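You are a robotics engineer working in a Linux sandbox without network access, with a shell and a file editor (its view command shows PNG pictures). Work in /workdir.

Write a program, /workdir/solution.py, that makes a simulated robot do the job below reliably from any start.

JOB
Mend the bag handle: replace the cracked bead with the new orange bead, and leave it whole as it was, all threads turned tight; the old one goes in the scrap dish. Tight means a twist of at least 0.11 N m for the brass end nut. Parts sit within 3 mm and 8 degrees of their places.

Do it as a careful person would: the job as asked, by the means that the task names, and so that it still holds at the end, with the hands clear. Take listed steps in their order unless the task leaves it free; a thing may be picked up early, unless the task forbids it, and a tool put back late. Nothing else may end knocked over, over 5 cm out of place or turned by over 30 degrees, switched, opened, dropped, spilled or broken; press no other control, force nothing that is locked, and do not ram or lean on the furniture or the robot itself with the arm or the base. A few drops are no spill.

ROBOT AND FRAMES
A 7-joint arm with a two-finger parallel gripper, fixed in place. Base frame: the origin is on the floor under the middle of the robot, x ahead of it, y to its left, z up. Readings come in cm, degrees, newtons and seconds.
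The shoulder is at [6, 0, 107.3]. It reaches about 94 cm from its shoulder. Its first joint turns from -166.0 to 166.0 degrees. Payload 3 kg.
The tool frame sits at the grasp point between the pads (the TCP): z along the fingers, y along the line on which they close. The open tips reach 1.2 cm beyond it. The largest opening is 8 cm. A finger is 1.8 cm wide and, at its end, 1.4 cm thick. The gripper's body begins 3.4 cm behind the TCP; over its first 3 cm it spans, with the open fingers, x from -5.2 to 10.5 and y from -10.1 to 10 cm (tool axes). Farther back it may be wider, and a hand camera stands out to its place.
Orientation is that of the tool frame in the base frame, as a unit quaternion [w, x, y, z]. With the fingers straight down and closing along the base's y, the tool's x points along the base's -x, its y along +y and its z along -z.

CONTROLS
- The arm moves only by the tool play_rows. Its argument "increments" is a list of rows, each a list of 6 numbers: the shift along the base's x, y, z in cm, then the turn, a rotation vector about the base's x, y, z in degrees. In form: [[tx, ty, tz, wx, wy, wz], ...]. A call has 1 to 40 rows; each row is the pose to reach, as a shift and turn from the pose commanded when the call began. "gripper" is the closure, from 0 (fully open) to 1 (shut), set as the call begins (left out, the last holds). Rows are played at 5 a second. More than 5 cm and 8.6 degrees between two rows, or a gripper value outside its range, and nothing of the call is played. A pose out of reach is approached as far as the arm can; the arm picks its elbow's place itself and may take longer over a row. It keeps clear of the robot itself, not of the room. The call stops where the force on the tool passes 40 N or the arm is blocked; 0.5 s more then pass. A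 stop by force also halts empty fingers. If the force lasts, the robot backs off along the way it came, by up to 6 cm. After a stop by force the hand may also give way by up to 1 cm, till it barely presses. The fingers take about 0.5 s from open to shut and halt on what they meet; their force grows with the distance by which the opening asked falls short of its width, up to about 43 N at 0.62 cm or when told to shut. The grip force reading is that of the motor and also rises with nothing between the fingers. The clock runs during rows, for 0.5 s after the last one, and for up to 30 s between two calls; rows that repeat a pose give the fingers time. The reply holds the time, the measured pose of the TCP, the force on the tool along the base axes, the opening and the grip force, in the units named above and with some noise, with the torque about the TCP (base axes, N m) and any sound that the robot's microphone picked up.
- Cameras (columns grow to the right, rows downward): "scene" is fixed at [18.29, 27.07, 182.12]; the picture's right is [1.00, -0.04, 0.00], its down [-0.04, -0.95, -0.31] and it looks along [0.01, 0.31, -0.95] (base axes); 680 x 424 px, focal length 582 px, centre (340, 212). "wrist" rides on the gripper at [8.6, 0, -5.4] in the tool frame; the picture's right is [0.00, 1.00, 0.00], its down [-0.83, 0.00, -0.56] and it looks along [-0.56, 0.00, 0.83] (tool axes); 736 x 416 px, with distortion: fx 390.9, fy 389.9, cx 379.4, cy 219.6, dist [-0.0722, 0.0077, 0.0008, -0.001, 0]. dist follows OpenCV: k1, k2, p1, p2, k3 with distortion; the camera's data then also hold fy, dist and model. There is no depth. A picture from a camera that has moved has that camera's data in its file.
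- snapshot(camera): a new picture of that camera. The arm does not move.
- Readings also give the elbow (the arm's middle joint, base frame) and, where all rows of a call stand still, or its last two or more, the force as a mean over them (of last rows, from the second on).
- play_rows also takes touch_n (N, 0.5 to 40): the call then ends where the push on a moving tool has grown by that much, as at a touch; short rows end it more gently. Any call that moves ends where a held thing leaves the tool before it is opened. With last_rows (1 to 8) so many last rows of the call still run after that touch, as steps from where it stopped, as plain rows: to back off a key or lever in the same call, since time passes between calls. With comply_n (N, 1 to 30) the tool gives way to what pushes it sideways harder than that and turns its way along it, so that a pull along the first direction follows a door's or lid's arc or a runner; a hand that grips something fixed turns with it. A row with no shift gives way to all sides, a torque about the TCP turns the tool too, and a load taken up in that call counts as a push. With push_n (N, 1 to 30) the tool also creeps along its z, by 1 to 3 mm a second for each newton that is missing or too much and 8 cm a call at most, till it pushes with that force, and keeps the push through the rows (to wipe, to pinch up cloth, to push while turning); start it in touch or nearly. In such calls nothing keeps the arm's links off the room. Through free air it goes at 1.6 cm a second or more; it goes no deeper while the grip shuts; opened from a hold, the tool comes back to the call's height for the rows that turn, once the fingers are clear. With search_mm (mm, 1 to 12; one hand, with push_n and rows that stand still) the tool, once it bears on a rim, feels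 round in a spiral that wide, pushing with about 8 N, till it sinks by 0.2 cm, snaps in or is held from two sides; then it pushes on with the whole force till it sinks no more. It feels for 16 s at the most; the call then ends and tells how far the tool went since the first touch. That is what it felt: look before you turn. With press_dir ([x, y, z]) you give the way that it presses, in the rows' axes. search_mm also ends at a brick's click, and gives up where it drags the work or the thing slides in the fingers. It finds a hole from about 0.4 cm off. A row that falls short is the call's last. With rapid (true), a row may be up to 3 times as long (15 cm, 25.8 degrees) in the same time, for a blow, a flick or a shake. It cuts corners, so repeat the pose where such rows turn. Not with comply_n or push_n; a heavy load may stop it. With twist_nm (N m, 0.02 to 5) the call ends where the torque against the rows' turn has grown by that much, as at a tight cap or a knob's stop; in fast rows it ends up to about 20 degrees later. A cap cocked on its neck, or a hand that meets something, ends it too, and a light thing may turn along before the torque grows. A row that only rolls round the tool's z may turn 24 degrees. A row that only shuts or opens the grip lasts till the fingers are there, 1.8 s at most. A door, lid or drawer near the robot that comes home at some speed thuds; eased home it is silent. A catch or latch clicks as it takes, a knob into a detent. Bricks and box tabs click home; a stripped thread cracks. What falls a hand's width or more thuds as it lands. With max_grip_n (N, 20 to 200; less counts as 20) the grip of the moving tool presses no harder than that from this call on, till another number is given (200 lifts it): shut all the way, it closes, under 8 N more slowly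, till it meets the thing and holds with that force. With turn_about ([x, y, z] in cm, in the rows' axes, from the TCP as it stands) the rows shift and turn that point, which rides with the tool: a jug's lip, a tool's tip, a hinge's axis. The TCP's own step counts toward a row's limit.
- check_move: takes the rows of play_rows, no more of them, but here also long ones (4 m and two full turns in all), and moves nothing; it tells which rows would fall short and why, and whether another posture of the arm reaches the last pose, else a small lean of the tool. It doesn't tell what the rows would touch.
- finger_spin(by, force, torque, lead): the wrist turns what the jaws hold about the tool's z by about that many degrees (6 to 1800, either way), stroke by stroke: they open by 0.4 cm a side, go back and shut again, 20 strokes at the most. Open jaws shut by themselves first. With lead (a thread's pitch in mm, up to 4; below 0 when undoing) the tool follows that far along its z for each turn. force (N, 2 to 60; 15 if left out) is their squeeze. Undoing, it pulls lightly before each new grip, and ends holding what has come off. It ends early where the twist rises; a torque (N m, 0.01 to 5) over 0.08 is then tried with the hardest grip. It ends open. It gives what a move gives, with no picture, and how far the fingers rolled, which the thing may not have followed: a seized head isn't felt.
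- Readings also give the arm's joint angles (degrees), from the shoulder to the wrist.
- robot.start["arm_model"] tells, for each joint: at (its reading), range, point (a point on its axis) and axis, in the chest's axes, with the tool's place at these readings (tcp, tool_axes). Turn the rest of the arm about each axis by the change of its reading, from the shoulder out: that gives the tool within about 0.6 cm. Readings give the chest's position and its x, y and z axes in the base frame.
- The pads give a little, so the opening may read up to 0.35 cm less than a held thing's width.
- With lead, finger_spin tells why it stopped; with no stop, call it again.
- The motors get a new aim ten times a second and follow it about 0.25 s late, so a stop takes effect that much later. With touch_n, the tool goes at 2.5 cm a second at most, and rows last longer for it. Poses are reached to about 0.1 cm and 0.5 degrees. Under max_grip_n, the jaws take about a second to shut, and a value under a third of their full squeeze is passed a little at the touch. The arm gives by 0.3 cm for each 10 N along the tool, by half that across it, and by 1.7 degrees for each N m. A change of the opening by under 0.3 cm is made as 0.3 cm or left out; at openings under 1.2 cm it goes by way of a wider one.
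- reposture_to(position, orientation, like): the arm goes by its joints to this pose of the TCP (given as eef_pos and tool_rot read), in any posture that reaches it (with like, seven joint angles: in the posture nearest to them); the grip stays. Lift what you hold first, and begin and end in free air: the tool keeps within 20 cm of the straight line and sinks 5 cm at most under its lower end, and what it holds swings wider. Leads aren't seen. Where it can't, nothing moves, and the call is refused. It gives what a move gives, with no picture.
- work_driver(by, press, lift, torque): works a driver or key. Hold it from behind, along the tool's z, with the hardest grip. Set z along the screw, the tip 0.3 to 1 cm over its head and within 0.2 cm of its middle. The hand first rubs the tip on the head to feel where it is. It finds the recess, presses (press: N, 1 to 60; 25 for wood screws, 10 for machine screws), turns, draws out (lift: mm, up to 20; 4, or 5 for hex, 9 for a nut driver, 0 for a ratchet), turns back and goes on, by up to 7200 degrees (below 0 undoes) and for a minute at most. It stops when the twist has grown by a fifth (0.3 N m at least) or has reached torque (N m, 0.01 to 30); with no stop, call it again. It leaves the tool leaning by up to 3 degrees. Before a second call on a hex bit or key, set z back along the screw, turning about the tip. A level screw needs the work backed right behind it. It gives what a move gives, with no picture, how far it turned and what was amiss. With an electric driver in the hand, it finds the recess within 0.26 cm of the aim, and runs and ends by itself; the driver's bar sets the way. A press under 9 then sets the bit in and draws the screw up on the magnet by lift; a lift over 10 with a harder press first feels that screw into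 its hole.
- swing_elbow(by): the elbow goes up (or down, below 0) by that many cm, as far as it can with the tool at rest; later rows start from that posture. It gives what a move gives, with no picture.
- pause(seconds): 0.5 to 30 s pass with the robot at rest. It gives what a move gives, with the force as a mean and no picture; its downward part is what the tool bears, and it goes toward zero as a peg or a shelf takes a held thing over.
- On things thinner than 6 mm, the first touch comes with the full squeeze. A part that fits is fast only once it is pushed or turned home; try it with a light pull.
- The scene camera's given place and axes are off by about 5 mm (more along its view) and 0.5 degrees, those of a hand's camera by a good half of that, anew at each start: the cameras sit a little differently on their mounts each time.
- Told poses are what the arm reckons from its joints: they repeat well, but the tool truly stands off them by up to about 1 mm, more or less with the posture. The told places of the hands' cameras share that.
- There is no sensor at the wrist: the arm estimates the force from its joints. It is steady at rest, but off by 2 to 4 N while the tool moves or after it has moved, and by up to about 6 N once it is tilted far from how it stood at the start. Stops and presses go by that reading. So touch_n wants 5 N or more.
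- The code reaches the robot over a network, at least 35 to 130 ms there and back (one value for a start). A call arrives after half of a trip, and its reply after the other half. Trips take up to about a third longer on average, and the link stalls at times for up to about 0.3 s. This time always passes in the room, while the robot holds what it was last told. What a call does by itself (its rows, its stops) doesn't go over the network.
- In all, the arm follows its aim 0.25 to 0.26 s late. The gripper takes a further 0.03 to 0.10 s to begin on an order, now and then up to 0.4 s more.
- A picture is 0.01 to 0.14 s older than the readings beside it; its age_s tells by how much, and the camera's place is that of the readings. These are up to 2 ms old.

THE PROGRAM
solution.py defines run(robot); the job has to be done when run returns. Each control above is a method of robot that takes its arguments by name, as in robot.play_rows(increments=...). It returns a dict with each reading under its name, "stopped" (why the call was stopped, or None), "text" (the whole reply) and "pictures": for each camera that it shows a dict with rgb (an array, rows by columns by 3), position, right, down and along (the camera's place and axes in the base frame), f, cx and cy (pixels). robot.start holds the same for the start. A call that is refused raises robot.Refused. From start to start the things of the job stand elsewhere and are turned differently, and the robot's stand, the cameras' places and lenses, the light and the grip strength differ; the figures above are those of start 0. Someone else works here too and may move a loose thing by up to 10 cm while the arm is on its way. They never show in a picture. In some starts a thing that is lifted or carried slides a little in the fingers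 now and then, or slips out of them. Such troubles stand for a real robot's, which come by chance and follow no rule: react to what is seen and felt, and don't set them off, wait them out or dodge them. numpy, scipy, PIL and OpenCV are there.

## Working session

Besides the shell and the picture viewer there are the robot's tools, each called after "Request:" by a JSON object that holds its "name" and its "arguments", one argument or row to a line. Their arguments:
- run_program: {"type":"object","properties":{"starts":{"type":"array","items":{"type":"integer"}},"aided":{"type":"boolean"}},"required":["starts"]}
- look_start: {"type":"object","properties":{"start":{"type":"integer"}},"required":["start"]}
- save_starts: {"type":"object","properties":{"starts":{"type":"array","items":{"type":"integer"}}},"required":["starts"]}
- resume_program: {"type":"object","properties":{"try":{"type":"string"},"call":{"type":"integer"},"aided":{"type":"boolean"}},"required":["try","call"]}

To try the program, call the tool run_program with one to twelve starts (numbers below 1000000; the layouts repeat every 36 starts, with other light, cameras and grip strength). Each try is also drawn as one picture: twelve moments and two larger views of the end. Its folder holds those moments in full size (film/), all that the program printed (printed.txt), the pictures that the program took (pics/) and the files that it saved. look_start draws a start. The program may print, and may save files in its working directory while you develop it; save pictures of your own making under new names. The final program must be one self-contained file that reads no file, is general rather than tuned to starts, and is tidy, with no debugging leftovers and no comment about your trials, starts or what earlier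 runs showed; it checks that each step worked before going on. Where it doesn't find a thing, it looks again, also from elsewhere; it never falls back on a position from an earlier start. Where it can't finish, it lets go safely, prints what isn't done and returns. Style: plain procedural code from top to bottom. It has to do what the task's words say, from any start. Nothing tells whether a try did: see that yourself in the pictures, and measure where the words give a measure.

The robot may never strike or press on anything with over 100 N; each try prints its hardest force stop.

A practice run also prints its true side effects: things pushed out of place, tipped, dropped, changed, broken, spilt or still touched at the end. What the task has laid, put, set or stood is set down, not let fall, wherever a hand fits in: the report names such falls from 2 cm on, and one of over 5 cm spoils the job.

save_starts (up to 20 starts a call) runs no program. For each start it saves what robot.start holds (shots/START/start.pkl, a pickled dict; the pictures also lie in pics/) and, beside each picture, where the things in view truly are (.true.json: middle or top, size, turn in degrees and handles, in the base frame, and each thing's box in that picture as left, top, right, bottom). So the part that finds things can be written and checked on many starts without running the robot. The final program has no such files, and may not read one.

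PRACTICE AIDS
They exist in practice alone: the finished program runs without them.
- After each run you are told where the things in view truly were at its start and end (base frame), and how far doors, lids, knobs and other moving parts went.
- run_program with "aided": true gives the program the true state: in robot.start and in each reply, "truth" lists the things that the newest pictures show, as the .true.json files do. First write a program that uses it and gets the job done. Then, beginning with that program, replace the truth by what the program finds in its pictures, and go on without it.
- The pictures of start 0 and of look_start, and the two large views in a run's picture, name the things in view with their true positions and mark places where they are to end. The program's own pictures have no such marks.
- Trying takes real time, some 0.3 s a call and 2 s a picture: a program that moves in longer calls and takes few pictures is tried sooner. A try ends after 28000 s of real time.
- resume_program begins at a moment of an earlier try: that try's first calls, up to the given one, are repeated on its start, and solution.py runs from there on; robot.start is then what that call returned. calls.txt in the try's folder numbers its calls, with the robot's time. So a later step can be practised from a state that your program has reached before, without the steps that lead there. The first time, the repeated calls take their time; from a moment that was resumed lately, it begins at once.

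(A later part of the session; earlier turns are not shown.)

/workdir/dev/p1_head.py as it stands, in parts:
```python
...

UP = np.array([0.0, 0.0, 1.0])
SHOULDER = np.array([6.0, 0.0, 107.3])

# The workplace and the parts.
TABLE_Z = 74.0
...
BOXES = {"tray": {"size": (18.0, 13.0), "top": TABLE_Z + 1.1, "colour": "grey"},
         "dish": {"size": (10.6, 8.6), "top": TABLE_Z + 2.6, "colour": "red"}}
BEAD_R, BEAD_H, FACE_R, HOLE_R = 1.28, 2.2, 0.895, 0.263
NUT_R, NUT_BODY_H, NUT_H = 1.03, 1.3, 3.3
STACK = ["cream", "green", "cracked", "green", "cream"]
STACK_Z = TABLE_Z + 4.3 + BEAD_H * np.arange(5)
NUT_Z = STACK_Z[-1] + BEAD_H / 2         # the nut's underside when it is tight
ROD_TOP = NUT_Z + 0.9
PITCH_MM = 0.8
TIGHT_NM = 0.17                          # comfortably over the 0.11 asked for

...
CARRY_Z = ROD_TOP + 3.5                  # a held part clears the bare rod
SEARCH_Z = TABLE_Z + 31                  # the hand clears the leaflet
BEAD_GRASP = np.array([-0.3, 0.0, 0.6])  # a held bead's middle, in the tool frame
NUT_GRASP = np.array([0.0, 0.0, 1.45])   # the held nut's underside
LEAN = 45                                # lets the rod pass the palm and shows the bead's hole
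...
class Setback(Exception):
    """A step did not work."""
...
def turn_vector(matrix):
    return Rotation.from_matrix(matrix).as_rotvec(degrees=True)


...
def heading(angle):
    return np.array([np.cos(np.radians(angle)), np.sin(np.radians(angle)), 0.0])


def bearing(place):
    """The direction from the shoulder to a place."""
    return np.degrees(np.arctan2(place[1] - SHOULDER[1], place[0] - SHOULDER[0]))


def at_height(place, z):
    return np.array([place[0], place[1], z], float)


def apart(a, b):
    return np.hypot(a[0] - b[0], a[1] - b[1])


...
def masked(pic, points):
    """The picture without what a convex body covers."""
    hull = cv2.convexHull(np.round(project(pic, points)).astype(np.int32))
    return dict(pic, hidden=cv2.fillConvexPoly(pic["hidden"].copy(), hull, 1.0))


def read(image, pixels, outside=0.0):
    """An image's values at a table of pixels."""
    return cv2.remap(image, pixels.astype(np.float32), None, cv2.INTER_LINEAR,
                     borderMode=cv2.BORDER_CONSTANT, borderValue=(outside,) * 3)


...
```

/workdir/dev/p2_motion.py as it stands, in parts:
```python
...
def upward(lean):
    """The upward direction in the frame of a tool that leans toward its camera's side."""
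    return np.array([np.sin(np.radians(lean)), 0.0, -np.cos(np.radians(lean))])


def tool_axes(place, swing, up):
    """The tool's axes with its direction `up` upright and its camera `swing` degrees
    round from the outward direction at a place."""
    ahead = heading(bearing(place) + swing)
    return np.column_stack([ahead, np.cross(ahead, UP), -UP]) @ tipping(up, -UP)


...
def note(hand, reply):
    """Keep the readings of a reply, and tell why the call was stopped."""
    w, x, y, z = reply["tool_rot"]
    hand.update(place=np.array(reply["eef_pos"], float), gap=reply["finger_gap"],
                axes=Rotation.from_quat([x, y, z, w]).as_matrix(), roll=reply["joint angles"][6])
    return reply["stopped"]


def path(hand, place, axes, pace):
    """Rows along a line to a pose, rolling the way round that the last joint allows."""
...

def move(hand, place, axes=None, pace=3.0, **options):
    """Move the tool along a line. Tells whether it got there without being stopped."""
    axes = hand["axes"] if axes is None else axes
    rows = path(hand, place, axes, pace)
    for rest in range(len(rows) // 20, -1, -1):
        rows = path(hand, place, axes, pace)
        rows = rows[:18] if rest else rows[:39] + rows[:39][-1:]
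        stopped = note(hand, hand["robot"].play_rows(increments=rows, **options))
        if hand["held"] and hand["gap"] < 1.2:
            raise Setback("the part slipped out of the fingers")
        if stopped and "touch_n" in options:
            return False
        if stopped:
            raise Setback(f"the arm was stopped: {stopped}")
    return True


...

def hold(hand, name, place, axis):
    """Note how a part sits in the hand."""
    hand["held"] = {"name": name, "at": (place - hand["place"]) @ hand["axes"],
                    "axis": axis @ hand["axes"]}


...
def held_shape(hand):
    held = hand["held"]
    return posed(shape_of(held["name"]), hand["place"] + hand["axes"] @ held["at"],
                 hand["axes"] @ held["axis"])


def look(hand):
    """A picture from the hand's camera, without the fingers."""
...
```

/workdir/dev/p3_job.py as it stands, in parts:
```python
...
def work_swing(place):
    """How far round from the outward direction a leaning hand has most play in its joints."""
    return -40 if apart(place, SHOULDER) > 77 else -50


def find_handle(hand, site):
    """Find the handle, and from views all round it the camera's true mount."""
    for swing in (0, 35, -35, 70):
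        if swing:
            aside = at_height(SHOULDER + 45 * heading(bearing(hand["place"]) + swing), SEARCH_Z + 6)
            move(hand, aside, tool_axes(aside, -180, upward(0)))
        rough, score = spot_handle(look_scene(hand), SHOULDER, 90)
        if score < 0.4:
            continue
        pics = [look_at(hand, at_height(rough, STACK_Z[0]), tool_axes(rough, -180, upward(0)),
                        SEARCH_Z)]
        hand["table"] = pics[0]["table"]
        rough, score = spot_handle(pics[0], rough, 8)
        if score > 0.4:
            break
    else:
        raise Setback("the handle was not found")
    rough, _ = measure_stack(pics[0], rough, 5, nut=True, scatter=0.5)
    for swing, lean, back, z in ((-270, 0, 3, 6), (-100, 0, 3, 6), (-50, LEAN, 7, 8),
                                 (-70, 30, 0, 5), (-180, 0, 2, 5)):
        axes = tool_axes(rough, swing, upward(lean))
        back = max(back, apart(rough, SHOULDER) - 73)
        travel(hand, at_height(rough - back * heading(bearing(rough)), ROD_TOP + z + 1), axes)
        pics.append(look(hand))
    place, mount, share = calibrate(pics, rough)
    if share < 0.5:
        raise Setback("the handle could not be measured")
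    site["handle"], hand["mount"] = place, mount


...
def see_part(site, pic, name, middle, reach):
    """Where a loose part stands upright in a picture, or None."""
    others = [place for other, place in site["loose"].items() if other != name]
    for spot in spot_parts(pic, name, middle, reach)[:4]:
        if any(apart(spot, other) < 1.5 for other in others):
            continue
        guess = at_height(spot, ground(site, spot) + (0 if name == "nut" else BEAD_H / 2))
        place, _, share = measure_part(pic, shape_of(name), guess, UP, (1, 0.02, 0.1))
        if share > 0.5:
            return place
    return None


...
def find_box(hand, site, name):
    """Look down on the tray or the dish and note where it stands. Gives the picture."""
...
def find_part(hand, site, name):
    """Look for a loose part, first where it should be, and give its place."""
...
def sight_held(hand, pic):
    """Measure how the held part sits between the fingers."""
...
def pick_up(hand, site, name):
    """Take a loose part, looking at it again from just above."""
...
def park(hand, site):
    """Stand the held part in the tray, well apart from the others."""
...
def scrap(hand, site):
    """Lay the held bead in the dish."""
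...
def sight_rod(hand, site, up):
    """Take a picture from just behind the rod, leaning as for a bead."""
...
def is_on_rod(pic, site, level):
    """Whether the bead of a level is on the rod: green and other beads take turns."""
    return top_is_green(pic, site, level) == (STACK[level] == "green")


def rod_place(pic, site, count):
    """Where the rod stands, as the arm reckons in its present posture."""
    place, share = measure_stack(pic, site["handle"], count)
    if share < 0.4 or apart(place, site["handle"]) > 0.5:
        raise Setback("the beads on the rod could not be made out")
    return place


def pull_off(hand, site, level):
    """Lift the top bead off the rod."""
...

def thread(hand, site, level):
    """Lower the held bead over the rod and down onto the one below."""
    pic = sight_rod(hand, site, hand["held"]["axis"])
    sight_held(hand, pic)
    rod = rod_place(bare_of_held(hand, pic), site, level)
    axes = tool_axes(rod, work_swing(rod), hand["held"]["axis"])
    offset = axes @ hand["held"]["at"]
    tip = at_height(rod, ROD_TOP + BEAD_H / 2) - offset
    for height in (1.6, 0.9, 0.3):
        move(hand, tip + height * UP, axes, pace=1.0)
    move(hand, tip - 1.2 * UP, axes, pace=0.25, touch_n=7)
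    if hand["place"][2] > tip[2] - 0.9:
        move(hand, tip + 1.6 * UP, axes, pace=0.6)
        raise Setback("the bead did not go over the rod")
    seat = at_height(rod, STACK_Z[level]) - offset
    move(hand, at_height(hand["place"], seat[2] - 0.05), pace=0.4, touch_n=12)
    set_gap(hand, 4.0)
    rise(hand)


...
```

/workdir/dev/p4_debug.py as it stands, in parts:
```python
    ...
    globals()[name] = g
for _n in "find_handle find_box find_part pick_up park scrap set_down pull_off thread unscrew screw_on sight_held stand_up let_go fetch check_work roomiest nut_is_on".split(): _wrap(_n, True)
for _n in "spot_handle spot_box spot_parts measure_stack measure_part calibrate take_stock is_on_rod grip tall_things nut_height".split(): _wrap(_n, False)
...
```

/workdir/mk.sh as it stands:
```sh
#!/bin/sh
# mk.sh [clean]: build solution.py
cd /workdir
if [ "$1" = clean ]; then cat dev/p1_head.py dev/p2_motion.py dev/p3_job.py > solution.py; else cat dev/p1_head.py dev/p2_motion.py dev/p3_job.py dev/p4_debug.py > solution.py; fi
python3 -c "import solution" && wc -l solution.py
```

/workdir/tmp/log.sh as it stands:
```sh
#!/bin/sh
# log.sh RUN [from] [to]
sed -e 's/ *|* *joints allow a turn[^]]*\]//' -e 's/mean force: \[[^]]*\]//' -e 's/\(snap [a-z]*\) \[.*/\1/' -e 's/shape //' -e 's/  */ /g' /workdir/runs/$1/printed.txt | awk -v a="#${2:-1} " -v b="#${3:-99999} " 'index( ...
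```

```bash
cd /workdir && W=330 tmp/log.sh 021_start29 14 50
```

```text
 #14 snap wrist
 = calibrate [{}, {}, {}, {}, {}, {}] [45.64 69.75 74. ] -> [[45.49 69.84 74.02], [ 0.27 0.09 -0.04 -0.15 0.14 -0.29], 0.87]
#15 play_r 2 {'gripper': 0.575} t24 [42.1 63.5 95.15] F [-2. 0.2 1.8] gap 3.36 q [ 41 42 26 78 -19 64 10] 
#16 swing_ {'by': 20} t26 [42.12 63.5 95.17] F [-2.5 0.5 3. ] gap 3.36 q [ 48 41 18 78 -13 63 6] out of reach, approached as far as the arm can: row 1
#17 play_r 4 t27 [45.49 69.73 93.05] F [ 0.1 -0.5 1. ] gap 3.36 q [ 55 66 15 34 -14 80 3]
#18 play_r 3 t28 [45.45 69.87 91.24] F [-0.6 0.8 1.2] gap 3.36 q [ 55 67 15 36 -14 78 4]
#19 play_r 4 t30 [45.52 69.88 89.64] F [ 0.1 -0.3 1.6] gap 3.36 q [ 54 66 15 40 -14 75 4]
#20 snap wrist
RES start [45.52 69.88 89.64] R(-120,0.3) [([45.5, 70.0, 89.8], 0.0, 0, [88.2, 91.5])]
#21 finger {'by': -1800, 'lead': -0.8, 'force': 15} t92 [45.49 69.97 89.84] F [-0.6 0. 1.9] gap 3.11 q [ 50 70 29 36 -27 78 -193] | fingers rolled: -920.0 | strokes: 6
#22 snap wrist
RES undo [45.49 69.97 89.84] R(80,0.5) [([45.5, 70.0, 90.0], -167.0, 0, [88.4, 91.7])]
#23 finger {'by': -1800, 'lead': -0.8, 'force': 15} t161 [45.53 69.99 89.98] F [-0.2 0.9 1.5] gap 3.11 q [ 56 72 17 29 -16 81 -112] | fingers rolled: -815.0 | strokes: 6
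#24 snap wrist
RES undo [45.53 69.99 89.98] R(-4,0.7) [([45.5, 70.0, 90.2], -72.0, 0, [88.6, 91.9])]
#25 finger {'by': -1800, 'lead': -0.8, 'force': 15} t224 [45.49 70.02 90.18] F [-1. 1.3 1.6] gap 3.02 q [ 43 79 63 33 -62 85 -209] | fingers rolled: -176.0 | strokes: 7
#26 snap wrist
RES undo [45.49 70.02 90.18] R(102,0.5) [([45.5, 70.0, 90.3], 107.0, 0, [88.6, 91.9])]
#27 finger {'by': -1800, 'lead': -0.8, 'force': 15} t253 [45.56 70.04 90.84] F [-1.4 0.3 -0.1] gap 2.02 q [ 47 73 42 34 -41 82 -192] STOP it has come off its thread and is still held fingers rolled: -340.0 | strokes: 3 | stopped: it has come off its thread and is still held
#28 snap wrist
RES undo [45.56 70.04 90.84] R(82,0.6) [([45.5, 70.0, 90.9], 87.0, 1, [89.3, 92.6])]
#29 play_r 3 {'gripper': 1.0, 'max_grip_n': 25} t254 [45.56 70.04 90.82] F [-1.4 0.3 -0.1] gap 2.02 q [ 47 73 42 34 -41 82 -192] 
= grip nut [45.58 70.04 89.09] -> None
 held [-0. 0. 1.73] axis lean -0.0 side 0.6
#30 play_r 4 t256 [45.49 70.06 92.66] F [-1.5 0.7 0.1] gap 2.02 q [ 49 73 42 30 -41 84 -193]
#31 play_r 4 t257 [41.58 62.84 92.48] F [-1.5 1. 1.4] gap 2.02 q [ 26 51 48 81 -40 66 -181]
#32 play_r 18 t261 [41.6 62.89 92.49] F [-2.2 1.2 1.3] gap 2.02 q [ 40 43 28 81 -21 61 -51]
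#33 play_r 9 t264 [41.61 62.83 92.57] F [0.6 0.2 1.4] gap 2.02 q [ 48 41 17 82 -13 59 7]
#34 swing_ {'by': 20} t265 [41.58 62.83 92.53] F [ 0.6 -0.1 2.3] gap 2.02 q [ 48 41 17 82 -13 59 7] out of reach, approached as far as the arm can: row 1
#35 play_r 4 t266 [44.48 68.08 92.62] F [-0.9 0.4 -0.2] gap 2.02 q [ 52 56 16 55 -14 71 5]
#36 snap wrist
> sight_held 
 = measure_part [44.48 68.08 90.89] [-0.01 0.01 1. ] [0.20, 0.20, 3] -> [[44.5 68.04 91.04], [0.01 0.01 1. ], 0.87]
 held [ 0.02 -0.03 1.58] axis lean -0.7 side -0.2
= measure_stack [45.49 69.84 74.02] 5 -> [[45.49 69.89 74.02], 0.84]
#37 play_r 5 t268 [45.49 69.85 91.64] F [-2.9 -0.5 -1.2] gap 2.02 q [ 55 67 15 36 -14 78 4]
#38 play_r 3 t269 [45.5 70.01 90.99] F [-1.7 0.3 0.9] gap 2.02 q [ 55 68 15 34 -14 79 3]
#39 snap wrist
RES above [45.5 70.01 90.99] R(-119,0.5) [([45.5, 70.1, 91.1], -114.0, 0, [89.4, 92.7])]
#40 play_r 10 {'touch_n': 6} t272 [45.47 69.98 90.26] F [-2.5 1.2 2.8] gap 2.02 q [ 55 67 15 37 -14 77 4] STOP stopped in row 9: the force on the tool changed by as much as was asked; the commanded pose now lies on the row's line, as far along as the tool got | stopped in row 9: the force on the tool changed by as much as was as
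#41 snap wrist
RES touch [45.47 69.98 90.26] R(-120,0.1) [([45.5, 70.0, 90.3], -114.0, 0, [88.7, 92.0])]
#42 play_r 1 {'max_grip_n': 200} t272 [45.47 69.98 90.26] F [-2.6 1.2 2.6] gap 2.02 q [ 55 67 15 37 -14 77 4] 
#43 finger {'by': 1800, 'lead': 0.8, 'force': 15, 'torque': 0.18} t341 [45.54 69.96 90.15] F [ 0. -0.5 0.5] gap 3.19 q [ 61 71 -2 30 2 80 101] | fingers rolled: 1180.0 | strokes: 8
#44 snap wrist
RES do [45.54 69.96 90.15] R(139,0.7) [([45.5, 70.0, 90.1], 161.0, 0, [88.4, 91.7])]
#45 finger {'by': 1800, 'lead': 0.8, 'force': 15, 'torque': 0.18} t417 [45.52 69.98 90.02] F [-0.6 2.2 0. ] gap 3.0 q [63 69 -6 34 6 78 94] STOP the twist at the wrist rose to the torque asked for | fingers rolled: 1028.0 | strokes: 8 | stopped: the twist at the wrist rose to the torque asked for
#46 snap wrist
RES do [45.52 69.98 90.02] R(145,0.3) [([45.5, 70.0, 89.8], -146.0, 0, [88.2, 91.5])]
#47 play_r 2 {'gripper': 0.5} t418 [45.52 69.98 90.02] F [-0.6 2.2 0. ] gap 3.98 q [63 69 -6 34 6 78 94] 
#48 play_r 3 t420 [45.47 69.86 93.57] F [-1.2 0.4 0.5] gap 3.98 q [62 68 -4 30 4 82 94]
#49 snap wrist
RES end [45.47 69.86 93.57] R(145,0.3) [([45.5, 70.0, 89.8], -146.0, 0, [88.2, 91.5])]
```

```bash
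cd /workdir && cp dev/p3_job.py dev/p3_v1.py && cp dev/p2_motion.py dev/p2_v1.py && python3 - <<'E'
import re
p='dev/p1_head.py'; s=open(p).read()
s=s.replace('"dish": {"size": (10.6, 8.6)','"dish": {"size": (11.0, 9.0)')
s=s.replace('TIGHT_NM = 0.17  ','TIGHT_NM = 0.18  ')
s=s.replace('''SEARCH_Z = TABLE_Z + 31                  # the hand clears the leaflet
''','''SEARCH_Z = TABLE_Z + 31                  # the hand clears the leaflet
TURNING_REACH = 73                       # farther out the arm is too straight to turn the hand
''')
open(p,'w').write(s)

p='dev/p2_motion.py'; s=open(p).read()
a=s.index('def move(hand'); b=s.index('def hold(hand')
s=s[:a]+'''def play(hand, rows, **options):
    """Play some rows, and tell why they were stopped."""
    reply = hand["robot"].play_rows(increments=rows, **options)
    stopped = note(hand, reply)
    if hand["held"] and hand["gap"] < 1.2:
        name, hand["held"] = hand["held"]["name"], None
        raise Setback(f"the {name} part slipped out of the fingers")
    if "out of reach" in reply["text"]:
        raise Setback("the arm fell short of a pose")
    return stopped


def move(hand, place, axes=None, pace=3.0, **options):
    """Move the tool along a line. Tells whether it got there without a touch."""
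    axes = hand["axes"] if axes is None else axes
    while True:
        rows = path(hand, place, axes, pace)
        last = len(rows) < 20
        stopped = play(hand, rows + rows[-1:] if last else rows[:18], **options)
        if stopped and "touch_n" not in options:
            raise Setback(f"the arm was stopped: {stopped}")
        if stopped or last:
            return not stopped


def rise(hand, z=CARRY_Z):
    if hand["place"][2] < z - 0.5:
        move(hand, at_height(hand["place"], z), pace=2.0)


def raise_elbow(hand):
    """With its elbow at the top the arm reaches farthest."""
    note(hand, hand["robot"].swing_elbow(by=20))


def drawn_in(place):
    """The nearest place at which the arm can turn the hand freely."""
    return place - max(0, apart(place, SHOULDER) - TURNING_REACH) * heading(bearing(place))


def travel(hand, place, axes):
    """Go to a pose by way of the free air over the table."""
    above = at_height(place, max(place[2], CARRY_Z))
    rise(hand)
    if np.linalg.norm(turn_vector(axes @ hand["axes"].T)) > 15:
        if apart(hand["place"], SHOULDER) > TURNING_REACH + 1:
            move(hand, drawn_in(hand["place"]))
        if apart(place, SHOULDER) > TURNING_REACH + 1:
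            move(hand, drawn_in(above), axes)
            raise_elbow(hand)
    move(hand, above, axes)
    if above[2] > place[2]:
        move(hand, place, axes, pace=2.0)


def set_gap(hand, gap):
    """Open the fingers to a width."""
    hand["held"] = None
    play(hand, [STILL] * 2, gripper=1 - gap / 8)


def grip(hand, name, place):
    """Shut the fingers on a part that stands upright at a place."""
    play(hand, [STILL] * 3, gripper=1.0, max_grip_n=25)
    width = 2 * (NUT_R if name == "nut" else BEAD_R)
    if not width - 0.5 < hand["gap"] < width + 0.2:
        set_gap(hand, width + 1)
        raise Setback(f"the fingers missed the {name} part")
    hold(hand, name, place, UP)


'''+s[b:]
open(p,'w').write(s)

p='dev/p1_head.py'; s=open(p).read()
s=s.replace('''UP = np.array([0.0, 0.0, 1.0])
''','''UP = np.array([0.0, 0.0, 1.0])
STILL = [0.0] * 6                        # a row that moves nothing
''')
open(p,'w').write(s)

p='dev/p3_job.py'; s=open(p).read()
s=s.replace('''        back = max(back, apart(rough, SHOULDER) - 73)
        travel(hand, at_height(rough - back * heading(bearing(rough)), ROD_TOP + z + 1), axes)
''','''        behind = drawn_in(rough - back * heading(bearing(rough)))
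        travel(hand, at_height(behind, ROD_TOP + z + 1), axes)
''')
s=s.replace('''        if share > 0.5:
            return place
    return None''','''        if share > (0.4 if name == "nut" else 0.5):
            return place
    return None''')
a=s.index('def thread(hand')
s=s[:a]+'''def lower_over_rod(hand, tip, depth, axes):
    """Lower the held part from over the rod's tip by a depth, feeling its way past rims."""
    move(hand, tip + 1.5 * UP, axes, pace=1.0)
    move(hand, tip + 0.9 * UP, axes, pace=0.6)
    tip = tip + (tip - hand["place"]) * (0.5, 0.5, 0)
    move(hand, tip + 0.3 * UP, axes, pace=0.6)
    move(hand, tip - (depth + 0.05) * UP, axes, pace=0.25, touch_n=6)
    for _ in range(4):
        if hand["place"][2] < tip[2] - depth + 0.25:
            return
        play(hand, [STILL] * 3, push_n=8, search_mm=2, press_dir=[0, 0, -1])
    raise Setback(f"the {hand['held']['name']} part did not go onto the rod")


def thread(hand, site, level):
    """Lower the held bead over the rod and down onto the one below."""
    pic = sight_rod(hand, site, hand["held"]["axis"])
    sight_held(hand, pic)
    rod = rod_place(bare_of_held(hand, pic), site, level)
    axes = tool_axes(rod, work_swing(rod), hand["held"]["axis"])
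    tip = at_height(rod, ROD_TOP + BEAD_H / 2) - axes @ hand["held"]["at"]
    lower_over_rod(hand, tip, ROD_TOP + BEAD_H / 2 - STACK_Z[level], axes)
    set_gap(hand, 4.0)
    rise(hand)


def bare_of_held(hand, pic):
    points = np.vstack([points for points, _ in held_shape(hand)])
    return masked(pic, 1.1 * points - 0.1 * points.mean(axis=0))


def spin(hand, **options):
    """Turn the nut till the wrist stops by itself, and tell why it did."""
    for _ in range(8):
        stopped = note(hand, hand["robot"].finger_spin(force=15, **options))
        if stopped:
            return stopped
        raise_elbow(hand)
    return ""


def unscrew(hand, site):
    """Turn the nut off the rod and keep hold of it."""
    place = at_height(site["handle"], NUT_Z)
    axes = tool_axes(place, -180, upward(0))
    target = place - axes @ NUT_GRASP
    set_gap(hand, 3.4)
    travel(hand, target + 3.5 * UP, axes)
    move(hand, target + 1.5 * UP, axes, pace=1.0)
    move(hand, target, axes, pace=0.6)
    if "come off" not in spin(hand, by=-1800, lead=-PITCH_MM):
        set_gap(hand, 3.4)
        raise Setback("the nut did not come off")
    grip(hand, "nut", hand["place"] + hand["axes"] @ NUT_GRASP - 0.3 * UP)
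    move(hand, at_height(hand["place"], CARRY_Z), pace=0.6)
    raise_elbow(hand)


def screw_on(hand, site):
    """Set the held nut on the rod and turn it tight."""
    handle = site["handle"]
    axes = tool_axes(handle, -180, upward(0))
    travel(hand, at_height(handle - 2 * heading(bearing(handle)), CARRY_Z), axes)
    pic = look(hand)
    sight_held(hand, pic)
    rod = rod_place(bare_of_held(hand, pic), site, 5)
    lower_over_rod(hand, at_height(rod, ROD_TOP) - axes @ hand["held"]["at"], 0.45, axes)
    hand["held"] = None
    play(hand, [STILL], max_grip_n=200)
    stopped = spin(hand, by=1800, lead=PITCH_MM, torque=TIGHT_NM)
    set_gap(hand, 4.0)
    rise(hand)
    if "torque asked for" not in stopped:
        raise Setback("the nut did not come tight")


# ---------------------------------------------------------------- the job

def find_new_bead(hand, site):
    find_box(hand, site, "tray")
    find_part(hand, site, "orange")


def remove_nut(hand, site):
    if not hand["held"]:
        unscrew(hand, site)
    park(hand, site)


def remove_bead(hand, site, level):
    if not hand["held"] and not pull_off(hand, site, level):
        pick_up(hand, site, STACK[level])
    if STACK[level] == "cracked":
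        scrap(hand, site)
    else:
        park(hand, site)


def add_bead(hand, site, level, name):
    if not hand["held"]:
        pick_up(hand, site, name)
    thread(hand, site, level)
    if not is_on_rod(sight_rod(hand, site, upward(LEAN)), site, level):
        raise Setback(f"the {name} bead is not on the rod")


def add_nut(hand, site):
    if not hand["held"]:
        pick_up(hand, site, "nut")
    screw_on(hand, site)


def persist(hand, site, step, *details):
    """Do a step, beginning it again from a safe height where it goes wrong."""
    for tries_left in range(3, -1, -1):
        try:
            rise(hand)
            return step(hand, site, *details)
        except Setback as setback:
            if not tries_left:
                raise
            print(f"Trying again: {setback}.")


def run(robot):
    hand = {"robot": robot, "held": None, "mount": np.zeros(6), "table": None}
    site = {"loose": {}}
    note(hand, robot.start)
    persist(hand, site, find_handle)
    persist(hand, site, find_new_bead)
    persist(hand, site, remove_nut)
    for level in (4, 3, 2):
        persist(hand, site, remove_bead, level)
    for level, name in ((2, "orange"), (3, "green"), (4, "cream")):
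        persist(hand, site, add_bead, level, name)
    persist(hand, site, add_nut)
    travel(hand, at_height(drawn_in(site["handle"]) - 10 * heading(bearing(site["handle"])), CARRY_Z + 5), hand["axes"])
    look(hand)
'''
open(p,'w').write(s)
p='dev/p4_debug.py'; s=open(p).read()
s=s.replace('"find_handle find_box','"remove_nut remove_bead add_bead add_nut lower_over_rod find_handle find_box')
open(p,'w').write(s)
E
./mk.sh
```

```text
1064 solution.py
```

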